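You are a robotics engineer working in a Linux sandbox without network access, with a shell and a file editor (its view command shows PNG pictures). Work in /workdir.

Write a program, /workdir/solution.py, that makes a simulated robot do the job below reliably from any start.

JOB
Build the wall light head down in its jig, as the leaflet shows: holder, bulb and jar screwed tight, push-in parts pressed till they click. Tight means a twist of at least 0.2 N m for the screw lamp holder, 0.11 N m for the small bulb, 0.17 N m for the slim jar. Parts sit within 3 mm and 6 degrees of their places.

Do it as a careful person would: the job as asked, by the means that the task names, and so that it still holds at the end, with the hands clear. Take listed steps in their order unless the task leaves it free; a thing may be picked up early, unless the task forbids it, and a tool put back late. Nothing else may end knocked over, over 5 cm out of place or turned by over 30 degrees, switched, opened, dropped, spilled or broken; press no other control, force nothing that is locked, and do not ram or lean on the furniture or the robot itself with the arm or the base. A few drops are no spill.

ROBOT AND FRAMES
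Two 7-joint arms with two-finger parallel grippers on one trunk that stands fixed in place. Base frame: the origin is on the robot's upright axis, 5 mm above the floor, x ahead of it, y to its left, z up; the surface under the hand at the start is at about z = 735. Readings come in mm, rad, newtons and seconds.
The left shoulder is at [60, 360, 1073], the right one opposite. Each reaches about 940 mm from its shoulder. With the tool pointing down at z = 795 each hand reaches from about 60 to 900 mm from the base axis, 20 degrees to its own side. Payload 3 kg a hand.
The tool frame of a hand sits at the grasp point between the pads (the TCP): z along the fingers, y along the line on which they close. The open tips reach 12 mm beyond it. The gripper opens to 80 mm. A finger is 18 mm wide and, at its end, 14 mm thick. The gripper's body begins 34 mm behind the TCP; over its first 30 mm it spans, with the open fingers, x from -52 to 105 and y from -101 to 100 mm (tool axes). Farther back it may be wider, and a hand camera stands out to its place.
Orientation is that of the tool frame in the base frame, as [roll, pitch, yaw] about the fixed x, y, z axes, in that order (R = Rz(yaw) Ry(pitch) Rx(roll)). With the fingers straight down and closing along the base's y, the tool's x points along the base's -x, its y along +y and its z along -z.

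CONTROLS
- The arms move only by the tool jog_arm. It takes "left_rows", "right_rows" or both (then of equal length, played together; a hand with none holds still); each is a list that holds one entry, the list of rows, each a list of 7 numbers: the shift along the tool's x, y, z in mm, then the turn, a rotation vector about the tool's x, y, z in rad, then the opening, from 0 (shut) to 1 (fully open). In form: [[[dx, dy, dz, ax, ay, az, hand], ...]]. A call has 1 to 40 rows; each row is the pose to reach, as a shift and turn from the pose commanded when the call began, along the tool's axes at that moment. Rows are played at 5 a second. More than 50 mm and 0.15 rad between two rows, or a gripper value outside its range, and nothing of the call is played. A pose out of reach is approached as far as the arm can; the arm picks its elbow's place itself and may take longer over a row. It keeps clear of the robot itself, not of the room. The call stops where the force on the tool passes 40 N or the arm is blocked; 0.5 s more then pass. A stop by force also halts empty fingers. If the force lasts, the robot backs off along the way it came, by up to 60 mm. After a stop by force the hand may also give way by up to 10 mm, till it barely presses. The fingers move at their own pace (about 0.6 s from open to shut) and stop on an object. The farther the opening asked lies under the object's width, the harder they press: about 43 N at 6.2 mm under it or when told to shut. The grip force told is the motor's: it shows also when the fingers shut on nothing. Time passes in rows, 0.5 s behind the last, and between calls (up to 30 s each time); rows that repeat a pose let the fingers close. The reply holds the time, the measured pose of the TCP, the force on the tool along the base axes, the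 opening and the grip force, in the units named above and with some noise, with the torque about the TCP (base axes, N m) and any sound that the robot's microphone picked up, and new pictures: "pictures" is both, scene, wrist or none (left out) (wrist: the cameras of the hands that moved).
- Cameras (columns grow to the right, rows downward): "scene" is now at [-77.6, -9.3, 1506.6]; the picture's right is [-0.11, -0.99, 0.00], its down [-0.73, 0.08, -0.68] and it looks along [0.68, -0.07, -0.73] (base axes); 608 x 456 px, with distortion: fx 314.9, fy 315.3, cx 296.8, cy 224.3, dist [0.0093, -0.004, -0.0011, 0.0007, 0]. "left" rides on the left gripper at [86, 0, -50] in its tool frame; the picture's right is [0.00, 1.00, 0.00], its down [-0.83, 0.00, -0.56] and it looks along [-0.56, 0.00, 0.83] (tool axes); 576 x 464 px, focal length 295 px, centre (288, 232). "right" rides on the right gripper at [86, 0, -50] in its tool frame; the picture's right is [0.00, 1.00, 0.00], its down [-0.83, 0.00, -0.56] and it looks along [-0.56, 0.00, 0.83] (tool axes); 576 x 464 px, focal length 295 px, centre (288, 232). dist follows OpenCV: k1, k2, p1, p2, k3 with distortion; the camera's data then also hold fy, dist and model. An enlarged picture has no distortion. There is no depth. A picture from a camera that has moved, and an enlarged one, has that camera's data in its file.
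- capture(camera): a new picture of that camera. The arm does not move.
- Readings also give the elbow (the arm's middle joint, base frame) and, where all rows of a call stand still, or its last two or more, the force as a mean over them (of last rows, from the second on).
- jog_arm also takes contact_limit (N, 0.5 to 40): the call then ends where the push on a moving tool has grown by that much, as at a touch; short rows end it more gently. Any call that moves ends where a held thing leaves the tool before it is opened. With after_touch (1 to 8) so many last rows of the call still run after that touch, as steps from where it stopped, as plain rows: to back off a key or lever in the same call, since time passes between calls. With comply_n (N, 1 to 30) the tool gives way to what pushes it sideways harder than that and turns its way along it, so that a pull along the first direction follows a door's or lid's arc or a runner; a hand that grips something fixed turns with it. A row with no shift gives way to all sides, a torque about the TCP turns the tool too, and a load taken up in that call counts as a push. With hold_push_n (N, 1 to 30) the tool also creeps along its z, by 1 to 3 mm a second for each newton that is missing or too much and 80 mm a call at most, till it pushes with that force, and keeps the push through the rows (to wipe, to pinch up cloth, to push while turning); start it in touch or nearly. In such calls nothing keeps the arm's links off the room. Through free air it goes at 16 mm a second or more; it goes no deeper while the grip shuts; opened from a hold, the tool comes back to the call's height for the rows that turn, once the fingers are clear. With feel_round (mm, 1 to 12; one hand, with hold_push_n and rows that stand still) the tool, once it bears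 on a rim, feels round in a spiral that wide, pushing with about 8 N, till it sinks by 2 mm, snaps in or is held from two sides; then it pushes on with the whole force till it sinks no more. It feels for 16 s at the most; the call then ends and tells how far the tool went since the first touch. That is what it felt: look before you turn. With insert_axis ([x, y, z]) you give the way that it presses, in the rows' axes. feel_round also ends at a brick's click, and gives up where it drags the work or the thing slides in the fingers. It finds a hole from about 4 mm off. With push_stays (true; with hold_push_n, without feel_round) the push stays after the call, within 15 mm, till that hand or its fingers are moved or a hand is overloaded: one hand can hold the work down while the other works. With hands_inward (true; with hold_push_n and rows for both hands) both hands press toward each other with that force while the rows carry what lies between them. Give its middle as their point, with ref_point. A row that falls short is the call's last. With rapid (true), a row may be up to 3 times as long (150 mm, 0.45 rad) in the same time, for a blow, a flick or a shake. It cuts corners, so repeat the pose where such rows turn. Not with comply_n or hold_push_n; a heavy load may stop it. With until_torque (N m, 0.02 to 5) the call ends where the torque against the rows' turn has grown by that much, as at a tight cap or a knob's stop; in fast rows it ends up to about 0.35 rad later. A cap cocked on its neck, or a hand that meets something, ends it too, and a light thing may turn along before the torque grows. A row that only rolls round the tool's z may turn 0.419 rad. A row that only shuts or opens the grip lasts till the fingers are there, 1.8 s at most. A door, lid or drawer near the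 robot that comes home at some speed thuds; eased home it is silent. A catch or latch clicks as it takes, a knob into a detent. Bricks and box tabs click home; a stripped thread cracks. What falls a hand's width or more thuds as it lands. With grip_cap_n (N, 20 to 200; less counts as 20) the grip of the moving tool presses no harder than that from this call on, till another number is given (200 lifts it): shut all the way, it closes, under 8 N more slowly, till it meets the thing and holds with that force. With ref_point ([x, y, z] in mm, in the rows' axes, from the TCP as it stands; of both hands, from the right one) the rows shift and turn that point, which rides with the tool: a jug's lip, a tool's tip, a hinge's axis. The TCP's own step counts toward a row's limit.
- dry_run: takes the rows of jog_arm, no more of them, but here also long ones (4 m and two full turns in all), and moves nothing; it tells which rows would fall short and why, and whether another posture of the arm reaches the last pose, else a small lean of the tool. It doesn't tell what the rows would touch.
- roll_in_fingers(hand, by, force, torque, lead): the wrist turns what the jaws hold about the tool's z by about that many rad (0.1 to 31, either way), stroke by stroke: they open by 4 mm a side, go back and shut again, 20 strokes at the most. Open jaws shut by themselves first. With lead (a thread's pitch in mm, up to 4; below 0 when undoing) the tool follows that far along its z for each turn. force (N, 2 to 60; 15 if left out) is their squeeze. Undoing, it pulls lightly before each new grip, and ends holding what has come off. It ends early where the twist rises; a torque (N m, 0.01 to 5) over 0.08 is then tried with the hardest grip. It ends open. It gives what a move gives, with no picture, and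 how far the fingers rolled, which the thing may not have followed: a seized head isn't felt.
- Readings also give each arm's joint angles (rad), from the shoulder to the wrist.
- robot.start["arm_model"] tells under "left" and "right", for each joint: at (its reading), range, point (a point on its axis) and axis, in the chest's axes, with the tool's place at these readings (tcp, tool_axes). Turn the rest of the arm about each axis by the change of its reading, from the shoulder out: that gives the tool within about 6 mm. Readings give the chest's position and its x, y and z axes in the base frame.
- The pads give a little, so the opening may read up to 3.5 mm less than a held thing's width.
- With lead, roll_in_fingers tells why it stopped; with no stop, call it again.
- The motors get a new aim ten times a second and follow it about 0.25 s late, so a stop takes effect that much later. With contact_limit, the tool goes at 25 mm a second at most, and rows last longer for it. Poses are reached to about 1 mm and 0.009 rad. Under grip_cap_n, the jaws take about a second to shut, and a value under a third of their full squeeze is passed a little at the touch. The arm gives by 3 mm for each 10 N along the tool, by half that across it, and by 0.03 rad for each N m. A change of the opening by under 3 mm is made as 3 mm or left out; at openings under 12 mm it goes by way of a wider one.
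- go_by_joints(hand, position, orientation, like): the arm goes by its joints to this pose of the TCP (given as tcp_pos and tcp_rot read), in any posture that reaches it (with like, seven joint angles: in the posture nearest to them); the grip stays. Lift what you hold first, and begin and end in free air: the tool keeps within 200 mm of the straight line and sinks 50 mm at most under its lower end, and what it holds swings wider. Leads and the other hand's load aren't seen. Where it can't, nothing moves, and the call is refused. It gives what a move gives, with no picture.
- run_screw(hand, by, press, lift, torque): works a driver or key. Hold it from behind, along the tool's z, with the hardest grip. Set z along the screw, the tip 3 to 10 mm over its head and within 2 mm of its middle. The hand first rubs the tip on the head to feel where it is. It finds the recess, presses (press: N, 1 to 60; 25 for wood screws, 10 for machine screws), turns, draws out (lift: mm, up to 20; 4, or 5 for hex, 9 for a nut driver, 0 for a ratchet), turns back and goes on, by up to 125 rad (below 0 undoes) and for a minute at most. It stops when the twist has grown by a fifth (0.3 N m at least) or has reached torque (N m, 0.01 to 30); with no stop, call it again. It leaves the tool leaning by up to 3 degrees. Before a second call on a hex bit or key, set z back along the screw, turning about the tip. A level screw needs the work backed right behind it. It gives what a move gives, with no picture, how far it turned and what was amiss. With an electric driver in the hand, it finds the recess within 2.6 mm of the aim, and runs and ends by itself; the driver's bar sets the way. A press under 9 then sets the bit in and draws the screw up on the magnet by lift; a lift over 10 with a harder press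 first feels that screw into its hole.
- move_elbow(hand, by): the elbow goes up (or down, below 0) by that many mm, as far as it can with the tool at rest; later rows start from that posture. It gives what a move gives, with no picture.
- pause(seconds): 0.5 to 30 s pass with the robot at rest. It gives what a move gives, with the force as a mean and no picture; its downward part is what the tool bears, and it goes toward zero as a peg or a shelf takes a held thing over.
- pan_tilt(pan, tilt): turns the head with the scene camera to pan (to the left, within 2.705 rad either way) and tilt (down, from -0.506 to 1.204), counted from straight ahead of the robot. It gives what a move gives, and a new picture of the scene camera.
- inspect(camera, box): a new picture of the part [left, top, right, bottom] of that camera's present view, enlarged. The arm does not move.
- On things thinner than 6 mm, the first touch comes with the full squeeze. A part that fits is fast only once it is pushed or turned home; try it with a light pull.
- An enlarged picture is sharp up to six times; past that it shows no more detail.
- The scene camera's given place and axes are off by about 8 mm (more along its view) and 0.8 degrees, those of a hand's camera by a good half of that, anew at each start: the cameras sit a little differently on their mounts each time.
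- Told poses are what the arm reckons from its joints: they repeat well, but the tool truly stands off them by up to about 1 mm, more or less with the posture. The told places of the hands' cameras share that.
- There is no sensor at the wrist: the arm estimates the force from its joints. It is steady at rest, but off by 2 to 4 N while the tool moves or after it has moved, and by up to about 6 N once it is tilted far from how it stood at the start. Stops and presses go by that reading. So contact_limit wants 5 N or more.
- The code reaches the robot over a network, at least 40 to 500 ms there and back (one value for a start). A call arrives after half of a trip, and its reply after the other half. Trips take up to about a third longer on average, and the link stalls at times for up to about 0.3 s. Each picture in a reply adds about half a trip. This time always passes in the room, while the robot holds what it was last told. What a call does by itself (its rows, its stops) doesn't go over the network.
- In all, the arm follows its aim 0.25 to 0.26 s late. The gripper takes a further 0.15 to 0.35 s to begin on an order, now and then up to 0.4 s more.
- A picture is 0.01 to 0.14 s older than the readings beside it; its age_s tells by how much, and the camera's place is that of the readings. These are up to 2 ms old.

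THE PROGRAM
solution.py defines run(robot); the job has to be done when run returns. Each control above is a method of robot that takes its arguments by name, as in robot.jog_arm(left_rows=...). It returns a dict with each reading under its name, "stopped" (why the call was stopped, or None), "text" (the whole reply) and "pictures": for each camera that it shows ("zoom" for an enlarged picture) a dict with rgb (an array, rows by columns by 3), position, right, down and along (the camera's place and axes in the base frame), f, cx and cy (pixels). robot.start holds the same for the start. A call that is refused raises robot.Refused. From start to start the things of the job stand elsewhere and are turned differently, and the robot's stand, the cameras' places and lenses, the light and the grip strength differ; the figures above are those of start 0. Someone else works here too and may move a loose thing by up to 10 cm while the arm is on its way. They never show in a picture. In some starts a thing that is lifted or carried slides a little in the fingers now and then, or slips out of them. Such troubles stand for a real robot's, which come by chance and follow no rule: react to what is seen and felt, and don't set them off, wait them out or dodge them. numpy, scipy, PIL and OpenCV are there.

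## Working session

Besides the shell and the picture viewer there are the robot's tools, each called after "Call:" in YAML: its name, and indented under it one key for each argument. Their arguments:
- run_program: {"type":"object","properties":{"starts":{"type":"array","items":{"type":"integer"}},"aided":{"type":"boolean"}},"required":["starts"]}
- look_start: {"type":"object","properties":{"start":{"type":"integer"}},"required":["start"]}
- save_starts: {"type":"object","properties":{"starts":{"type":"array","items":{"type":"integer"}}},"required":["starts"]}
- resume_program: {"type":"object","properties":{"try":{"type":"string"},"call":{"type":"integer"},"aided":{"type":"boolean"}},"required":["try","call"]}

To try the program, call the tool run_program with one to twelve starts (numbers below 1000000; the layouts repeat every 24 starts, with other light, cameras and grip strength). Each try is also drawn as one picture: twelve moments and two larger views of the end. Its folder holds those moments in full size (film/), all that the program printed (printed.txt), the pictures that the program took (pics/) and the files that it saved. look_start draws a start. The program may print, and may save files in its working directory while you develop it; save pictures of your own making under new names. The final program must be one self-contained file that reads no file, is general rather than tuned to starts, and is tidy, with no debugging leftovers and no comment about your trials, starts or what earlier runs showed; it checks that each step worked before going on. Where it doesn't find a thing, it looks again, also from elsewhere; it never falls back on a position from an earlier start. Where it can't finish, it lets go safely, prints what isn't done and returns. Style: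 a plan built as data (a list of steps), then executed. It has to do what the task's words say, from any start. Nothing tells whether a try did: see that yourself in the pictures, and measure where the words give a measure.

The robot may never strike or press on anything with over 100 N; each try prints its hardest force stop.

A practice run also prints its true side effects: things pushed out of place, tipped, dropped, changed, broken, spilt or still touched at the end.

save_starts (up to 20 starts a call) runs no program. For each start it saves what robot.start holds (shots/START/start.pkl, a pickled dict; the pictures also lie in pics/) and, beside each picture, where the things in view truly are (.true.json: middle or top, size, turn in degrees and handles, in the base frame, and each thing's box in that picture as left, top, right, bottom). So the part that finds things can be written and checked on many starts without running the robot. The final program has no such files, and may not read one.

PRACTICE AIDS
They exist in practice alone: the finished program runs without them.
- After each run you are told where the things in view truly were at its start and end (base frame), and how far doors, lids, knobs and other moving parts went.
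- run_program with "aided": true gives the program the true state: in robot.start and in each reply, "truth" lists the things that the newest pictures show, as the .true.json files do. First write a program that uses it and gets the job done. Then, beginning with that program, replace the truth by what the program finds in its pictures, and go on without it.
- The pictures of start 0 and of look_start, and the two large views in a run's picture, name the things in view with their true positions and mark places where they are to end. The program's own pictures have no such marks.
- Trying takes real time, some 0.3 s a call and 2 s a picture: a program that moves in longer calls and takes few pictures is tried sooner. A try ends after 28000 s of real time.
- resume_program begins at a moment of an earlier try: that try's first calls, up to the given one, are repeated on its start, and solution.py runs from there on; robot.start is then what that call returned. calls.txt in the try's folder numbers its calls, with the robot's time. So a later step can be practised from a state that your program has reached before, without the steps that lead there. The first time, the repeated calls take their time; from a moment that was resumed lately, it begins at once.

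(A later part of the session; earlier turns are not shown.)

```bash
cd /workdir && cat src/40_kin.py src/50_arm.py src/60_bench.py
```

```text
# ---------------------------------------------------------------- the arm's joints

class Chain:
    """Forward and inverse kinematics of one arm, for many postures at once."""

    def __init__(self, model, chest):
        self.home = np.array(model["at"])
        self.low, self.high = np.array(model["range"]).T
        self.points = apply(chest, model["point"])
        self.axes = unit(model["axis"]) @ chest[:3, :3].T
        tool_axes = Rotation.from_matrix(np.array(model["tool_axes"]).T).as_matrix()
        self.tool = chest @ pose(model["tcp"], tool_axes)
        self.skew = np.array([np.cross(np.eye(3), axis) for axis in self.axes])
        self.easy = (self.low + self.high) / 2
        self.easy[[1, 3, 5]] = 0.2, 1.9, 1.1

    def forward(self, joints):
        """Tool poses, joint points and joint axes for rows of joint angles."""
        change = np.atleast_2d(joints) - self.home
        count = len(change)
        sin, cos = np.sin(change)[..., None, None], np.cos(change)[..., None, None]
        turns = np.eye(3) + sin * self.skew + (1 - cos) * (self.skew @ self.skew)
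        links = np.diff(np.vstack([self.points, self.tool[:3, 3]]), axis=0)
        frame, place = np.eye(3)[None], np.tile(self.points[0], (count, 1))
        points, axes = np.empty((2, count, 7, 3))
        for k in range(7):
            points[:, k], axes[:, k] = place, frame @ self.axes[k]
            frame = frame @ turns[:, k]
            place = place + frame @ links[k]
        tools = np.tile(np.eye(4), (count, 1, 1))
        tools[:, :3, :3], tools[:, :3, 3] = frame @ self.tool[:3, :3], place
        return tools, points, axes

    def track(self, goals, joints, rounds=24):
        """Joint angles that reach the goals from the given ones, and what each posture costs."""
        goals = np.asarray(goals).reshape(-1, 4, 4)
        joints = np.array(np.broadcast_to(joints, (len(goals), 7)))
        for k in range(rounds + 1):
            tools, points, axes = self.forward(joints)
            miss = np.hstack([(goals[:, :3, 3] - tools[:, :3, 3]) / 400,
                              rotvec(goals[:, :3, :3] @ tools[:, :3, :3].swapaxes(1, 2))])
            if k == rounds:
                break
            lever = np.cross(axes, tools[:, None, :3, 3] - points) / 400
            jacobian = np.concatenate([lever, axes], axis=2).swapaxes(1, 2)
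            wish = np.maximum(self.low + 0.45 - joints, 0) - np.maximum(joints - self.high + 0.45, 0)
            wish[:, 2] -= 0.25 * joints[:, 2]
            wish *= 0.8 * (k < rounds - 3)
            rest = miss[..., None] - jacobian @ wish[..., None]
            gram = jacobian @ jacobian.swapaxes(1, 2) + 0.002 * np.eye(6)
            step = wish + (jacobian.swapaxes(1, 2) @ np.linalg.solve(gram, rest))[..., 0]
            step /= np.maximum(np.abs(step).max(axis=1, keepdims=True) / 0.5, 1)
            joints = np.clip(joints + step, self.low, self.high)
        room = np.minimum(joints - self.low, self.high - joints)
        cost = (12 * (np.maximum(0.45 - room, 0) ** 2).sum(axis=1)
                + (joints - self.easy) ** 2 @ [0.03, 0.05, 0.5, 0.05, 0.08, 0.05, 0.02]
                + 8 * np.maximum(0.85 - joints[:, 3], 0) ** 2
                + 8 * np.maximum(0.35 - joints[:, 5], 0) ** 2)
        return joints, np.where(np.linalg.norm(miss, axis=1) < 0.003, cost, np.inf)

    def solve(self, goals):
        """The easiest elbow-up posture for each goal, and its cost (infinite if out of reach)."""
        goals = np.asarray(goals).reshape(-1, 4, 4)
        reach = goals[:, :3, 3] - 200 * goals[:, :3, 2] - self.points[0]
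        seeds = np.tile(self.easy, (2, len(goals), 1))
        seeds[..., 0] = np.arctan2(reach[:, 1], reach[:, 0]) * np.sign(self.axes[0, 2])
        seeds[..., 6] += [[-1.4], [1.4]]
        joints, cost = self.track(np.concatenate([goals, goals]), seeds.reshape(-1, 7))
        best = cost.reshape(2, -1).argmin(axis=0) * len(goals) + np.arange(len(goals))
        return joints[best], cost[best]


# ---------------------------------------------------------------- the arms

PALM = Shape(Block(WHITE, (-22, 22), (-101, 101), (-64, -34)), Block(WHITE, (-32, 32), (-103, 103), (-108, -64)),
             Block(BLACK, (-53, -22), (-16, 16), (-80, -42)), Block(BLACK, (70, 106), (-22, 22), (-82, -38)),
             Block(BLACK, (30, 95), (-20, 20), (-115, -78)),
             Lathe(WHITE, [(0, -260), (48, -260), (48, -108), (0, -108)]), step=5)
FINGER = Shape(Block(BLACK, (-9, 9), (0, 14), (-6, 12)), Block(WHITE, (-10.5, 10.5), (3, 20), (-18, -6)),
               Block(WHITE, (-10.5, 10.5), (6, 26), (-34, -18)), step=2)
OCTAGON = np.array([(0, -1), (0.42, -1), (1, -0.42), (1, 0.42), (0.42, 1), (0, 1)])
BALL, BERTH = (Shape(Lathe(WHITE, radius * OCTAGON), step=radius / 4.7) for radius in (66, 100))
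WIDEST = 80.0
ROW_SHIFT, ROW_TURN, ROW_DROP = 45.0, 0.14, 18.0


def divide(start, goal, step=ROW_SHIFT, angle=ROW_TURN):
    """Evenly spaced poses on the straight way from start to goal."""
    count = int(np.ceil(max(np.divide(gap(start, goal), (step, angle)).max(), 1)))
    return [between(start, goal, (k + 1) / count) for k in range(count)]


def paced(poses, pace):
    """As few rows as trace the way through the poses, at a share of the greatest speed and slower on the way down."""
    fine = [step for a, b in zip(poses, poses[1:]) for step in divide(a, b, 4, 0.02)]
    rows = [poses[0]]
    for here, ahead in zip(fine, fine[1:]):
        if np.greater([*gap(rows[-1], ahead), (rows[-1] - ahead)[2, 3]], (pace * ROW_SHIFT, ROW_TURN, ROW_DROP)).any():
            rows.append(here)
    return rows[1:] + fine[-1:] * 2


def joined(first, second, axis):
    """Two pictures side by side, with the brighter one dimmed to match at the seam."""
    gain = np.median((np.take(first, -1, axis) + 1.0) / (np.take(second, 0, axis) + 1.0), axis=0)
    return np.concatenate([first * np.minimum(1 / gain, 1), second * np.minimum(gain, 1)], axis=axis)


def hand_at(tool, width):
    aside = shift(y=width / 2)
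    return [Thing("finger", FINGER, tool @ aside), Thing("finger", FINGER, tool @ turn(PI * Z) @ aside),
            Thing("palm", PALM, tool)]


class Rig:
    """The robot with its newest readings; fastened is set when a part is heard to click or felt to be tight."""

    def __init__(self, robot):
        self.robot, self.state = robot, dict(robot.start)
        self.left, self.right = self.arms = Arm(self, "left", 1), Arm(self, "right", -1)
        self.left.other, self.right.other = self.right, self.left
        self.fastened = False

    def call(self, control, **arguments):
        holds = [arm.hold if arm.held else None for arm in self.arms]
        try:
            reply = getattr(self.robot, control)(**arguments)
            self.state.update(reply)
        except self.robot.Refused as refusal:
            raise Trouble(f"{control} was refused: {refusal}") from refusal
        finally:
            for arm, hold in zip(self.arms, holds):
                if f"{arm.name}_rows" in arguments or arguments.get("hand") == arm.name:
                    arm.take_note(hold)
        self.fastened |= any(sign in reply["text"] for sign in ("snap", "click", "rose to the torque asked"))
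        for arm in self.arms:
            if arm.held and (f"({arm.name} hand): the held thing left" in reply["text"] or arm.width < arm.held_width - 9):
                raise Dropped(f"the {arm.held.name} slipped out of the {arm.name} hand")
        return reply


class Arm:
    """One arm with its gripper and its camera."""

    def __init__(self, rig, name, side):
        self.rig, self.name, self.side = rig, name, side
        chest = pose(rig.state["chest position"], Rotation.from_matrix(np.array(rig.state["chest axes"]).T).as_matrix())
        self.chain = Chain(rig.state["arm_model"][name], chest)
        self.opening, self.other, self.mount = WIDEST, None, Offset()
        self.aim, self.held, self.held_width = self.pose, None, 0.0
        self.shunned = []  # tool poses at which the present step went wrong
        self.first = View(rig.state["pictures"][name], self.mount, Offset(), [])
        self.told = inv(self.pose) @ self.first.told

    def read(self, key):
        return np.array(self.rig.state[f"{self.name}_{key}"], float)

    @property
    def pose(self):
        return pose(self.read("tcp_pos"), Rotation.from_euler("xyz", self.read("tcp_rot")).as_matrix())

    @property
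    def joints(self):
        return self.read("joint angles")

    @property
    def width(self):
        return float(self.read("grip_width"))

    @property
    def eye(self):
        return (self.pose @ self.told)[:3, 3]

    @property
    def hold(self):
        """The tool's pose in the frame of the thing that it holds."""
        return inv(self.held.place) @ self.pose

    def links(self, tool, joints, ball=BALL):
        """Balls that cover the arm from its foot to the hand."""
        (own,), (points,), (axes,) = self.chain.forward(joints)
        upper = [*np.linspace(points[1] - 200 * Z, points[1], 3), *np.linspace(points[1], points[3], 4)[1:-1]]
        lower = [*np.linspace(points[3], points[5], 6)[:-1], points[5] + 45 * axes[5], points[5] - 45 * axes[5],
                 apply(own, -245 * Z)]
        return [Thing("arm", ball, pose(middle)) for middle in [*upper, *lower + (tool - own)[:3, 3]]]

    def ground(self):
        """What the other arm has to keep off: the hand, its load, and a wide berth round the links."""
        return [part for part in self.body() if part.name != "arm"] + self.links(self.pose, self.joints, BERTH)

    def body(self, tool=None, joints=None):
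        """The forearm, the hand and what it holds: as they stand, or with the tool at the given pose."""
        tool, joints = self.pose if tool is None else tool, self.joints if joints is None else joints
        carried = [self.held.at(tool @ inv(self.hold))] if self.held else []
        return hand_at(tool, max(self.width, self.opening)) + carried + self.links(tool, joints)

    def crosses(self, tool, joints):
        """Whether the arm would lie over or under the other one."""
        own, other = (np.array([part.middle[:2] for part in parts]) for parts in
                      (self.body(tool, joints), self.other.links(self.other.pose, self.other.joints)))
        return np.linalg.norm(own[:, None] - other, axis=2).min() < 150

    def aimed(self, eye, bearing, tilt):
        """The tool pose that puts the camera at eye, facing the bearing; tilt makes it look more steeply down."""
        axes = turn(bearing * Z) @ turn(tilt * Y) @ DOWN
        return pose(eye - axes[:3, :3] @ self.told[:3, 3], axes)

    def rows(self, poses):
        steps = [inv(self.aim) @ goal for goal in poses]
        return {f"{self.name}_rows": [[[*step[:3, 3].tolist(), *rotvec(step).tolist(), float(self.opening / WIDEST)]
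                                       for step in steps]]}

    def would_meet(self, poses):
        """Whether the robot itself is in the way."""
        return "would meet" in self.rig.robot.dry_run(**self.rows(poses[:40]))["text"]

    def play(self, poses, **options):
        """Moves through the poses; returns the last reply."""
        for first in range(0, len(poses), 40):
            batch = poses[first:first + 40]
            rows, self.aim = self.rows(batch), batch[-1]
            reply = self.rig.call("jog_arm", **rows, **options)
            if reply["stopped"]:
                break
        return reply

    def take_note(self, hold):
        """After a call: reckons what pose is commanded, which the joints' friction hides, and where the load is."""
        close = np.less(gap(self.aim, self.pose), (1.6, 0.015)).all()
        self.aim = between(self.pose, self.aim, 0.65 * close)
        if self.held:
            self.held.place = self.pose @ inv(hold)

    def follow(self, poses, **options):
        reply = self.play(poses, **options)
        if reply["stopped"] or (np.array(gap(self.pose, poses[-1])) > (15, 0.1)).any():
            raise Trouble(f"the {self.name} hand fell short: {reply['stopped']}")

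    def line(self, goal, step=20):
        self.follow(divide(self.aim, goal, step))

    def creep(self, goal, way):
        """Comes up to goal along a direction, in ever shorter legs till the tool is well on that line."""
        for back in (2.5, 1.2, 0.5, 0):
            self.line(pose(-back * way) @ goal, 10)
            if norm(np.cross((goal - self.pose)[:3, 3], way)) < 0.4:
                break

    def probe(self, goal, force=7, step=4):
        """Moves towards goal till something is touched; returns how far it still is."""
        self.play(divide(self.aim, goal, step), contact_limit=force)
        return gap(self.pose, goal)[0]

    def grip(self, opening):
        self.opening = min(opening, WIDEST)
        self.play([self.aim] * 3)

    def raise_elbow(self):
        """Brings the elbow back over the line from shoulder to wrist if it has swung aside."""
        shoulder, elbow, wrist = self.chain.forward(self.joints)[1][0, 1::2]
        if abs((elbow - shoulder) @ unit(np.cross(Z, wrist - shoulder))) > 70:
            self.rig.call("move_elbow", hand=self.name, by=100)

    def sweep(self, goal, joints):
        """Poses and postures on a straight line to a goal and its posture, turning the way round that the joints allow."""
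        count = max(gap(self.pose, goal)[0] / 25, np.abs(joints - self.joints).max() / 0.2)
        shares = np.linspace(0, 1, int(count) + 2)[:, None]
        postures = self.joints + shares * (joints - self.joints)
        poses = self.chain.forward(postures)[0]
        poses[:, :3, 3] = self.pose[:3, 3] + shares * (goal - self.pose)[:3, 3]
        poses[0], poses[-1] = self.pose, goal
        return poses, postures

    def view(self, picture, slack):
        return View(picture, self.mount, slack, [part for arm in self.rig.arms for part in hand_at(arm.pose, arm.width)])

    def enlarge(self, box):
        return self.rig.call("inspect", camera=self.name, box=[int(edge) for edge in box])["pictures"]["zoom"]

    def overview(self):
        """All that the camera sees, put together from four enlarged quarters."""
        half = self.first.size // 2
        tiles = [[self.enlarge([*half * (i, j), *half * (i + 1, j + 1)]) for i in (0, 1)] for j in (0, 1)]
        upper, lower = (joined(left["rgb"], right["rgb"], 1) for left, right in tiles)
        return self.view({**tiles[0][0], "rgb": joined(upper, lower, 0)}, Offset())

    def close_ups(self, *balls):
        """Enlarged pictures of those balls, each a middle and a radius, that lie in the camera's field."""
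        views, slack, size = [], Offset(), self.first.size
        for point, radius in balls:
            local = apply(inv(self.pose @ self.told @ self.mount.place), point)
            half = size * np.clip(self.first.f * radius * norm(local) / max(local[2], 1) ** 2 / size[1], 1 / 11.5, 0.5)
            if local[2] > 20 and self.first.inside(self.first.pixels(local), -half[1] / 2):
                middle = np.clip(self.first.pixels(local), half, size - half)
                views.append(self.view(self.enlarge([*middle - half, *middle + half]), slack))
        return views


# ---------------------------------------------------------------- what is where

FIXTURES = {"jig": leeway(10, 0.15, 5, 0.001), "leaflet": leeway(15, 0.15, 4, 0.03),
            "left board": leeway(15, 0.15, 0.05, 0.0003), "right board": leeway(15, 0.15, 0.05, 0.0003)}
LOOSE = leeway(4, 0.15)
PAIRS = ("disc", "connector")
CRADLED = {"left board": "hood", "right board": "plate"}
TABLE = Shape(Block(WOOD, (250, 1100), (-900, 900), (-60, 0)), step=400)
# From the jig, which stands in the middle of the table: the wall at its left end and the side table at its right end.
SURROUNDINGS = Shape(Block(GREY, (-900, 900), (690, 1200), (0, 1200)), Block(WHITE, (-300, 900), (-1200, -720), (0, 200)),
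                     step=900)


class Bench:
    """The table and the things on it, as far as the cameras have shown them."""

    def __init__(self):
        self.things, self.stack, self.clues = [], [], []
        self.height = 735.0

    def named(self, *names):
        return [thing for thing in self.things if thing.name in names]

    @property
    def jig(self):
        return self.things[0]

    @property
    def boards(self):
        return self.named("left board", "right board")

    @property
    def surroundings(self):
        return [Thing("surroundings", SURROUNDINGS, pose(jig.place[:3, 3])) for jig in self.named("jig")]

    def besides(self, *things):
        """The table and all that is on it and round it, but for the given things."""
        return [Thing("table", TABLE, shift(z=self.height)), *self.surroundings,
                *(thing for thing in self.things if thing not in things)]

    def grounds(self, shape, middle, reach, cell):
        """Frames of the surfaces in each cell: the table, a board, or the slope from a board's edge down."""
        frames = []
        for x, y in itertools.product(*(at + spread(-far, far, cell) for at, far in zip(middle, reach))):
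            beyond, outward = np.inf, X
            for board in self.boards:
                point, box = apply(inv(board.place), (x, y, self.height))[:2], board.shape.boxes[0, :2]
                over = np.concatenate([box[:, 0] - point, point - box[:, 1]])
                if over.max() < beyond:
                    beyond, outward = over.max(), board.place[:3, :3] @ [-X, -Y, X, Y][over.argmax()]
            if beyond > -cell / 2:
                frames.append(shift(x, y, self.height))
            if beyond < cell / 2 or 0 < len(self.things) and len(self.boards) < 2:
                frames.append(shift(x, y, self.height + BOARD))
            if abs(beyond - shape.radius / 3) < (cell + shape.radius) / 2:
                frames.append(shift(x, y, self.height + 6) @ turn(min(0.4, 7 / shape.radius) * np.cross(Z, outward)))
        return np.array(frames)

    def find(self, name, clues, middle, reach, least=0.15):
        """Adds the likeliest such thing within reach (along x and y) of middle, if it is likely enough."""
        shape = SHAPES[name]
        cell = np.clip(1.3 * shape.radius, 40, 150)
        for clue in clues:
            clue.leave_out([thing for thing in self.things if thing not in self.boards], self.height)
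            if shape.colour == GLASS:
                clue.mark_glass(self.boards, self.height)
        if name in CRADLED:
            guesses = [shift(*part.place[:2, 3], self.height + BOARD) @ turn((quarter * PI / 2 + yaw) * Z)
                       for part in self.named(CRADLED[name]) for quarter in range(4) for yaw in spread(-0.25, 0.25, 0.1)]
        else:
            guesses = candidates(clues, shape, ATTITUDES[name], self.grounds(shape, middle, reach, cell), cell, self.things)
        merit, place = likeliest(clues, shape, guesses, self.things, FIXTURES.get(name, LOOSE))
        if merit > least:
            self.things.append(Thing(name, LEAFLET_STAND if name == "leaflet" else shape, place))
        return merit > least

    def calibrate(self, things, reaches):
        """Finds how the cameras truly sit on the hands, from things seen in many postures."""
        views = [clue.view for clue in self.clues]
        free = {thing: FIXTURES.get(thing.name, LOOSE) for thing in things}
        free.update({view.mount: leeway(8, 0.02) for view in views})
        if max(reaches) < 4:
            free.update({view.slack: SLACK for view in views})
        fit(views, things, free, self.things, reaches)
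        self.height = self.jig.place[2, 3]

    def lacks(self, name):
        return len(self.named(name)) < 1 + (name in PAIRS)

    def take_stock(self, names):
        """Looks in the overviews for such things, all round the jig."""
        middle = self.jig.middle
        for name in names:
            area = (middle + 300 * X, (150, 220)) if name == "leaflet" else (middle - 30 * X, (320, 580))
            while self.lacks(name) and self.find(name, self.clues, *area):
                pass

    def map_out(self):
        """Calibrates the cameras on the jig and the large parts, then finds all the rest."""
        self.stack = [self.jig]
        self.calibrate([self.jig], (16, 12, 9, 7, 5, 4, 3, 2))
        self.calibrate([self.jig], (2, 1.5, 1))
        self.take_stock(["leaflet", "hood", "left board", "pipe", "plate", "right board", "disc"])
        self.calibrate(self.named("jig", "hood", "pipe", "disc"), (3, 2, 1.5, 1))
        self.take_stock(ATTITUDES)
```

```bash
cd /workdir && cat src/70_hands.py src/80_grasp.py
```

```text
# ---------------------------------------------------------------- getting about and looking

MARGIN = 18.0

# Where the left camera stands from the jig for an overview, its bearing and its tilt; the right one mirrors them.
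OUTLOOKS = [((-210, 130, 380), 0, 0.35), ((-270, 0, 250), 0, -0.45), ((-25, -150, 300), 1.4, 0), ((-20, 0, 330), 0, 0.5),
            ((60, 36, 300), -2.6, 0.2), ((-25, 150, 300), -1.4, 0), ((-30, 400, 330), -1.4, 0),
            ((-30, 300, 380), 0, 0.15), ((-210, 330, 380), 0, 0.4)]


def outward(bearing, elevation):
    return (turn(bearing * Z) @ turn(-elevation * Y))[:3, 0]


class Hands:
    """Takes the hands from place to place clear of everything, and looks with their cameras."""

    def __init__(self, rig, bench):
        self.rig, self.bench = rig, bench

    def obstacles(self):
        return self.bench.besides(*(arm.held for arm in self.rig.arms))

    def route(self, arm, goal):
        """A way to goal over all that stands between; None if it is out of reach or the other arm is in the way."""
        (posture,), (cost,) = arm.chain.solve(goal)
        if np.isinf(cost):
            return None
        poses, postures = arm.sweep(goal, posture)
        obstacles = [thing for thing in self.obstacles() if thing.shape is not SURROUNDINGS]
        other = arm.other.ground() + self.bench.surroundings
        for tool, joints in zip(poses, postures):
            while room_between(arm.body(tool, joints), obstacles, MARGIN) < MARGIN:
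                tool[2, 3] += 15
        heights = cv2.dilate(poses[:, 2, 3].copy(), np.ones(3)).ravel()
        poses[:, 2, 3] = np.minimum(np.maximum.accumulate(heights), np.maximum.accumulate(heights[::-1])[::-1])
        rooms = [room_between(arm.body(tool, joints), other, MARGIN) for tool, joints in zip(poses, postures)]
        rows = paced([arm.pose, *poses, goal], 0.6 if arm.held else 1.0)
        tight = min(rooms) < max(min(rooms[0], rooms[-1]) - 6, min(rooms[0], 4))
        return None if tight or arm.would_meet(rows) else rows

    def travel(self, arm, goal):
        """Takes a hand to goal; the other one makes room if it is empty."""
        route = self.route(arm, goal)
        if not arm.other.held and (route is None or arm.crosses(goal, arm.chain.solve(goal)[0])):
            self.park(arm.other)
            route = self.route(arm, goal)
        if route is None:
            self.park(arm)
            route = self.route(arm, goal)
        self.drive(arm, route)

    def drive(self, arm, route):
        """Follows a route with the elbow up, in legs that are the shorter the nearer the elbow is to the wall."""
        if route is None:
            raise Trouble(f"there is no free way for the {arm.name} hand")
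        while route:
            arm.raise_elbow()
            room = min([thing.distance(arm.read("elbow")[None], 900) for thing in self.bench.surroundings], default=200)
            count = max(3, int((room - 100) / 20))
            arm.follow(route[:count])
            route = route[count:]

    def parking(self, arm):
        aside = max([400, *(arm.side * jig.place[1, 3] + 520 for jig in self.bench.named("jig"))])
        return arm.aimed(np.array([430, arm.side * aside, self.bench.height + 380]), 0, 0.2)

    def park(self, arm):
        """Takes a hand to its own side, edging away from the other arm first where that is needed."""
        if gap(arm.pose, self.parking(arm))[0] < 10:
            return
        route = self.route(arm, self.parking(arm))
        for way in (arm.side * Y, -arm.pose[:3, 2], Z, X, arm.side * Y, Z):
            escape = route is None and self.route(arm, pose(90 * way) @ arm.pose)
            if escape:
                self.drive(arm, escape)
                route = self.route(arm, self.parking(arm))
        self.drive(arm, route)

    def overview(self, arm, eye, bearing, tilt):
        """The clues in an overview from about there; none if the arm cannot get there."""
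        inward = unit((arm.chain.points[0] - eye) * (1, 1, 0))
        goals = [arm.aimed(eye + way * inward, bearing, tilt) for way in (0, 50, -50, 100, -100)]
        costs = arm.chain.solve(goals)[1] + 0.7 * np.arange(len(goals))
        if np.isinf(costs.min()):
            return []
        try:
            self.travel(arm, goals[costs.argmin()])
        except Trouble:
            return []
        return [Clues(arm.overview())]

    def find_jig(self):
        for arm in self.rig.arms:
            self.park(arm)
        for x, arm in itertools.product((420, 520), self.rig.arms):
            clues = self.overview(arm, np.array([x, arm.side * 120, self.bench.height + 390]), 0, 0.3)
            if clues and self.bench.find("jig", clues, (620, 0), (230, 280), least=0.35):
                return
        raise Trouble("the jig was not found")

    def survey(self):
        """Takes overviews of the whole table with both cameras."""
        self.bench.clues = []
        for arm in self.rig.arms:
            self.park(arm.other)
            for eye, bearing, tilt in OUTLOOKS:
                eye = self.bench.jig.place[:3, 3] + np.multiply(eye, (1, arm.side, 1))
                self.bench.clues += self.overview(arm, eye, arm.side * bearing, tilt)

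    def vantages(self, arm, points, eyes):
        """Tool poses and postures that show the points from another side than the eyes do, the best first."""
        target, hiding = points.mean(axis=0), self.bench.things + arm.other.body()[:3]
        spots = []
        for bearing, elevation, far in itertools.product(spread(0, 2 * PI, PI / 7), (0.25, 0.55, 0.95), (210, 310)):
            out = outward(bearing, elevation)
            across = min([norm(np.cross(out, unit(eye - target))) for eye in eyes], default=1)
            spots.append((in_sight(target + far * out, points, hiding).mean() * min(across, 0.9) * (1 - far / 2000)
                          * (1 - 0.4 * abs(elevation - 0.55)), bearing, elevation, far))
        spots = sorted(spots, reverse=True)[:50]
        goals, costs = [], []
        for (worth, bearing, elevation, far), roll, dip in itertools.product(spots, (0, 0.9, -0.9, 1.8, -1.8, PI), (0, 0.4)):
            facing = turn(bearing * Z) @ turn(-(elevation + PI / 2) * Y) @ turn((roll - PI / 2) * Z) @ turn(dip * X)
            goals.append(pose(target + far * outward(bearing, elevation), facing) @ inv(arm.told))
            costs.append(5 * (1 - worth / max(spots[0][0], 0.01)))
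        postures, effort = arm.chain.solve(goals)
        costs = costs + effort + 0.25 * np.abs(postures - arm.joints).max(axis=1)
        return [(goals[k], postures[k]) for k in costs.argsort() if np.isfinite(costs[k])]

    def watch(self, arm, points, eyes=(), keep_out=()):
        """Takes an empty hand to where its camera shows the points well; tells whether there is such a place."""
        obstacles = self.obstacles() + arm.other.ground() + list(keep_out)
        free = (goal for goal, joints in self.vantages(arm, points[sample(len(points), 40)], eyes)
                if not arm.crosses(goal, joints) and room_between(arm.body(goal, joints), obstacles, 27) >= 27)
        for goal in itertools.islice(free, 12):
            try:
                self.drive(arm, self.route(arm, goal))
                return True
            except Trouble:
                continue
        return False

    def close_ups(self, arm, thing, count, views=()):
        """Adds close-ups of a thing from so many more sides to the views."""
        views = list(views)
        for _ in range(count):
            if self.watch(arm, apply(thing.place, thing.shape.points), [view.camera[:3, 3] for view in views]):
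                views += arm.close_ups((thing.middle, thing.shape.radius + 12))
        return views

    def nearer(self, point):
        return min(self.rig.arms, key=lambda arm: norm(point - arm.chain.points[0]))


# ---------------------------------------------------------------- choosing grasps

Grasp = namedtuple("Grasp", "tool width cost")  # tool is the pose of the TCP in the part's frame
ALL_ROUND = np.arange(24) * PI / 12
CLOSING_Y, CLOSING_X = (0, PI), (PI / 2, -PI / 2)
TILTS = np.array([0, 8, -8, 16, -16, 24, -24, 32]) * DEG


def from_top(width, tip, spins=ALL_ROUND, tilts=TILTS, at=(0, 0), cost=0.0):
    """Grasps along a part's axis, with the fingertips at the height tip."""
    return [Grasp(shift(*at, tip + 6 * np.cos(tilt) + 9 * abs(np.sin(tilt))) @ turn(spin * Z) @ turn(tilt * Y) @ DOWN
                  @ shift(z=-6), width, cost + 3 * abs(tilt)) for spin in spins for tilt in tilts]


def from_side(width, height, depth, spins=ALL_ROUND, cost=0.0, rolls=(0, PI), tilts=(0, 0.25, -0.25, 0.55)):
    """Grasps across a part's axis, which lies depth beyond the TCP; unrolled, the camera is at the part's lower end."""
    return [Grasp(shift(z=height) @ turn(spin * Z) @ turn(-PI / 2 * Y) @ DOWN @ turn(roll * Z) @ turn(tilt * Y)
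                  @ shift(z=-depth), width, cost + 2 * abs(tilt))
            for spin, roll, tilt in itertools.product(spins, rolls, tilts)]


def by_ends(length, depth, spins=ALL_ROUND):
    return from_side(length, length / 2, depth, spins, 0.5, CLOSING_X)


GRASPS = {
    "hood": from_top(9.8, 124),
    "disc": from_top(26, 8),
    "spacer": from_top(20, 35) + from_side(20, 10, 5) + from_side(20, 34, 5),
    "lid": from_top(51.8, 2.5) + from_top(51.8, 8, cost=1),
    "holder": (from_top(27, 19) + from_side(27, 6, 4) + from_side(27, 2, 8, cost=0.5) + from_side(27, 18, 6)
               + from_side(27, 33, 8) + by_ends(37, 6)),
    "sleeve": from_top(36, 13.5, tilts=TILTS[:3]) + from_side(36, 0, 5),
    "pipe": from_top(2, 97, CLOSING_X, at=(43.9, 0)),
    "connector": (from_top(20, 22, CLOSING_Y) + from_top(20, 26.5, CLOSING_Y, cost=0.3)
                  + [grasp for height, cost in ((6, 0), (0, 0.5), (16, 0), (28, 0.5)) for higher in (0, 1)
                     for grasp in from_side(20, height, 7 + 3.5 * higher, CLOSING_Y, cost + higher)
                     + from_side(14, height, 5 + 5.5 * higher, CLOSING_X, cost + higher)]
                  + by_ends(34, 7, CLOSING_X + CLOSING_Y)),
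    "cover": from_top(70, 18, CLOSING_Y) + from_top(18.8, 29.5, at=(0, -14), cost=1),
    "grommet": (from_top(18, 11) + from_side(11.6, -2.5, 6) + from_side(11.6, -2.5, 9, cost=0.5)
                + from_side(18, 14, 7) + from_side(18, 22, 9, cost=0.5) + by_ends(26, 8)),
    "plate": from_top(3, 82, CLOSING_X, at=(10.5, 10)),
    "pin": (from_top(14, 20) + from_side(6, 3, 7) + from_side(6, 3, 9.5, cost=0.5) + from_side(6, -1.5, 8, cost=1)
            + from_side(14, 21, 8) + from_side(14, 30, 9, cost=0.5) + by_ends(28, 8)),
    "bulb": (from_top(31.2, 34) + from_side(13.4, 10, 4) + from_side(13.4, 7, 8, cost=0.5)
             + from_side(31.2, 42, 5)),
    "jar": from_top(52, 73) + from_side(52, 48, 4) + from_side(52, 32, 6, cost=0.5) + from_side(52, 80, 6, cost=0.5),
    "collar": from_top(60, 12.5),
}
# Where the fingertips press on a part, and how far apart they are.
PRESSES = {
    "hood": from_top(0, 150),
    "disc": from_top(14, 20),
    "spacer": from_top(13, 44),
    "lid": from_top(36, 15),
    "sleeve": from_top(30, 22),
    "pipe": from_top(76, 110),
    "plate": from_top(0, 100, at=(10.5, 0)),
    "connector": from_top(0, 34, CLOSING_Y + CLOSING_X),
    "cover": from_top(0, 28.1, at=(0, 12)),
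    "grommet": from_top(0, 26),
    "pin": from_top(0, 28),
    "collar": [grasp for grasp in from_side(65, 18.8, 12, tilts=(0.25, -0.25, 0.42, -0.42)) if grasp.tool[2, 2] < 0],
}
SQUEEZES = {"sleeve": 5.5}  # how much a soft part is squashed in the grip while it is carried
# The least turn about its axis after which a part looks the same.
SYMMETRY = {"hood": PI / 2, "connector": PI}
SKEWS = [turn_about(6 * Z, (lean, 0, yaw)) for lean, yaw in
         ((0, 0.22), (0, -0.22), (0, 0.45), (0, -0.45), (0.22, 0), (-0.22, 0))]
READY = 40.0  # how far short of a grasp the hand stops for a last look
TOPPLING = ("hood", "plate", "grommet", "pin", "bulb")

Way = namedtuple("Way", "cost arm tool detail")
NO_WAY = Way(np.inf, None, None, None)


def cheapest(ways):
    return min(ways, key=lambda way: way.cost, default=NO_WAY)


def spins_of(part):
    return ALL_ROUND if part.shape.round else np.arange(0, 6.2, SYMMETRY.get(part.name, 2 * PI))


def effort(arm, tools, way=None):
    """What it costs an arm to reach each tool pose, and the pose beside it that way gives."""
    postures, cost = arm.chain.solve(tools)
    if way:
        cost = np.maximum(cost, arm.chain.track([way(tool) for tool in tools], postures, 10)[1])
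    for shunned in arm.shunned:
        apart = np.linalg.norm(np.subtract(tools, shunned) / (0.5, 0.5, 0.5, 100), axis=(1, 2))
        cost += 2 * np.maximum(1 - apart / 1.5, 0)
    return postures, cost


class Planner:
    """Finds the ways to bring one part to its home: directly, or from hand to hand."""

    def __init__(self, hands, part, home, step):
        self.hands, self.rig, self.bench = hands, hands.rig, hands.bench
        self.part, self.home, self.step = part, home, step
        self.known = {}

    def remembered(self, method, arm, grasp):
        likeness = grasp.tool[2] if self.part.shape.round else grasp.tool.ravel()
        key = (method, arm, grasp.width, *np.round(likeness, 2))
            self.known[key] = method(arm, grasp).cost

    def delivery(self, arm, grasp):
        """The tool's pose with the part at home, and how far above that the hand has to let go."""
        if grasp.tool[2, 2] > -0.7:
            return NO_WAY
        tools = [self.home @ turn(spin * Z) @ grasp.tool for spin in spins_of(self.part)]
        costs = effort(arm, tools, lambda tool: shift(z=self.step.via[0][2] + 20) @ tool)[1]
        costs += 4 * (self.step.torque > 0 and grasp.tool[2, 2] > -0.995)
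        best = NO_WAY
        for k in costs.argsort():
            early = 0.0
            while early <= self.step.fall and costs[k] + 0.2 * early < best.cost:
                room = room_between(hand_at(shift(z=early) @ tools[k], grasp.width + 4), self.bench.stack, 4)
                if room > -0.3:
                    cost = costs[k] + 0.2 * early + 0.2 * (4 - room) + 4 * max(0.9 - room, 0)
                    best = cheapest([best, Way(cost, arm, tools[k], early)])
                if room > 0.9:
                    break
                early += max(0.5, 1 - room)
        return best

    def partners(self, giver, grasp):
        """The grasps with which the other hand can take the part over and deliver it, the best first."""
        giving = hand_at(grasp.tool, grasp.width - 1)[:2] + hand_at(grasp.tool, grasp.width + 8)
        ways = [Way(other.cost + self.remembered(self.delivery, giver.other, other) + 1.5
                    - abs(other.tool[:3, 1] @ grasp.tool[:3, 1]), giver.other, None, other) for other in GRASPS[self.part.name]]
        for way in sorted(ways, key=lambda way: way.cost):
            if np.isfinite(way.cost):
                taking = hand_at(way.detail.tool, way.detail.width - 1)[:2] + hand_at(way.detail.tool, way.detail.width + 12)
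                if room_between(giving, taking, 2) > 1.5 and room_between(giving[-1:], taking[-1:], 5) >= 5:
                    yield way

    def partner(self, giver, grasp):
        return next(self.partners(giver, grasp), NO_WAY)

    def hand_over(self, giver, grasp):
        """Where the giving hand holds the part out, and the grasp of the taking one."""
        jig, obstacles = self.bench.jig.place[:3, 3], self.bench.besides(self.part)
        best = NO_WAY
        for partner in itertools.islice(self.partners(giver, grasp), 3):
            link = inv(grasp.tool) @ partner.detail.tool
            apex = turn(swing(unit(Z + link[:3, 2]), -Z))
            apex = turn((giver.side * PI / 2 - np.arctan2(-apex[1, 2], -apex[0, 2])) * Z) @ apex
            tools = np.array([pose((x, y, jig[2] + z), turn(yaw * Z) @ turn(lean * Y) @ apex)
                              for x, y, z, yaw, lean in itertools.product(
                                  jig[0] + np.array([-120, -50, 20]), (-240, -120, 0, 120, 240), (110, 180, 260, 340),
                                  (-0.5, 0, 0.5), (0, 0.5, -0.5))])
            giving, costs = effort(giver, tools)
            taking, more = effort(giver.other, tools @ link, lambda tool: tool @ shift(z=-60))
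            nearness = np.maximum(1 - np.linalg.norm(tools[:, :2, 3] - jig[:2], axis=1) / 170, 0)
            costs = partner.cost + (costs + more) / 2 + (tools[:, 2, 3] - jig[2]) / 200 + 6 * nearness
            for k in costs.argsort():
                if costs[k] < best.cost:
                    bodies = [hand_at(tool, 50) + arm.links(tool, joints) for arm, tool, joints in
                              ((giver, tools[k], giving[k]), (giver.other, tools[k] @ link, taking[k]))]
                    if (room_between(bodies[0] + bodies[1], obstacles, 25) >= 25
                            and all(room_between(one, other[3:], 50) >= 50 for one, other in (bodies, bodies[::-1]))):
                        best = Way(costs[k], giver, tools[k], partner.detail)
        return best

    def onward(self, arm, grasp):
        """What it costs to go on from a grasp: to deliver, to hand over, or to put the part down and take it anew."""
        if "best" not in self.known:
            self.known["best"] = min(self.remembered(self.delivery, *pair)
                                     for pair in itertools.product(self.rig.arms, GRASPS[self.part.name]))
        direct = self.remembered(self.delivery, arm, grasp)
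        if np.isfinite(direct):
            return direct
        return min(3 + self.remembered(self.partner, arm, grasp), self.known["best"] + 9 + self.part.shape.radius / 10)

    def put_down(self, arm, grasp):
        """The tool's pose for laying the part on a free spot of a board, from which it can be taken better."""
        shape, obstacles = self.part.shape, self.bench.besides(self.part)
        spots = [apply(board.place, (x, y, 0)) for board in self.bench.boards for x, y in itertools.product(
            *(spread(low + 45, high - 45, 30) for low, high in board.shape.boxes[0, :2]))]
        ring = np.array([outward(bearing, 0) for bearing in ALL_ROUND])
        area = np.vstack([ring * r + 6 * Z for r in spread(0, max(shape.radius, 45), 6)])
        spots = [spot for spot in spots if min(thing.distance(area + spot, 3) for thing in obstacles) >= 3]
        spots.sort(key=lambda spot: max(norm(spot - each.chain.points[0]) for each in self.rig.arms)
                   - 2 * min(thing.distance(spot[None] + 70 * Z, 70) for thing in obstacles))
        rests = [min((resting(shape, attitude @ turn(spin * Z)) for spin in spins_of(self.part)),
                     key=lambda rest: rest[2] @ grasp.tool[:, 2]) for attitude in ATTITUDES[self.part.name]
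                 if attitude is not UPRIGHT or self.part.name not in TOPPLING]
        ways = []
        for spot, rest, yaw in itertools.product(spots[:12:3], rests, ALL_ROUND[::4]):
            place = pose(spot) @ turn(yaw * Z) @ rest
            tool = place @ grasp.tool
            if tool[2, 2] < -0.8 and room_between(hand_at(shift(z=4) @ tool, grasp.width + 10), obstacles, 3) > 2:
                ways.append(Way(effort(arm, [tool])[1][0] + min(self.pick(place).cost, 100), arm, tool, None))
        return cheapest(ways)

    def finishing(self, grasps):
        """The easiest of the grasps on the part where it stands in the stack."""
        tools, obstacles = [self.part.place @ grasp.tool for grasp in grasps], self.bench.besides(self.part)
        ways = [Way(cost + grasp.cost, arm, tool, grasp) for arm in self.rig.arms
                for grasp, tool, cost in zip(grasps, tools, effort(arm, tools, lambda tool: shift(z=50) @ tool)[1])]
        best = NO_WAY
        for way in sorted(ways, key=lambda way: way.cost):
            if way.cost < best.cost:
                lowest = shift(z=min(self.home[2, 3] - self.part.place[2, 3], 0)) @ way.tool
                room = room_between(hand_at(lowest, way.detail.width + 4 * (self.step.torque > 0)), obstacles, 4)
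                best = cheapest([best, way._replace(cost=way.cost + 0.3 * (4 - room) ** 2)])
        return best

    def room_for(self, tool, opening, obstacles, needed):
        """The least room on the hand's way down to a grasp; the fingertips may come nearer to the ground."""
        room = 4.0
        for back, up in ((4, 0), (0, 0), (15, 0), (READY, 0), (READY, 30), (READY, 70), (READY, 120), (READY, 170)):
            if room > needed:
                hand = hand_at(shift(z=up) @ tool @ shift(z=-back), opening)
                room = min(room, room_between(hand, obstacles, 4) + 2 * (back == 0))
        return room

    def pick(self, place, skews=(UPRIGHT,)):
        """The best way to take the part from a place; a hand that comes askew turns the part as it closes."""
        obstacles = self.bench.besides(self.part)
        options = [(grasp, skew) for grasp in GRASPS[self.part.name] for skew in skews
                   if (place @ grasp.tool @ skew)[2, 2] < -0.75]
        tools = [place @ grasp.tool @ skew for grasp, skew in options]
        ways = []
        for arm in self.rig.arms if options else ():
            crowding = max(0, 400 - abs(place[1, 3] - self.hands.parking(arm.other)[1, 3])) ** 3 / 2e6
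            for (grasp, skew), tool, cost in zip(options, tools, effort(arm, tools, lambda at: at @ shift(z=-READY))[1]):
                if np.isfinite(cost):
                    cost += crowding + grasp.cost + 4 * (1 + tool[2, 2]) + 12 * (3 - np.trace(skew[:3, :3]))
                    ways.append(Way(cost + self.onward(arm, grasp), arm, tool, (grasp, skew)))
        best = NO_WAY
        for way in sorted(ways, key=lambda way: way.cost):
            grasp, skew = way.detail
            for spare in (2.5, 4.5, 7) if way.cost < best.cost else ():
                opening = min((grasp.width + 18 * norm(skew[1, ::2])) / skew[1, 1] + 2 * spare, WIDEST)
                needed = max(4 - np.sqrt((best.cost - way.cost) / 0.5), -1)
                room = self.room_for(way.tool, opening, obstacles, needed)
                if room <= needed:
                    break
                cost = way.cost + 0.5 * (4 - room) ** 2 + 0.2 * (7 - spare)
                best = cheapest([best, Way(cost, way.arm, way.tool, (grasp, opening, skew))])
        return best

    def best_pick(self):
        way = self.pick(self.part.place)
        if way.cost > self.known.get("best", 0) + 9:
            way = cheapest([way, self.pick(self.part.place, SKEWS)])
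        return way
```

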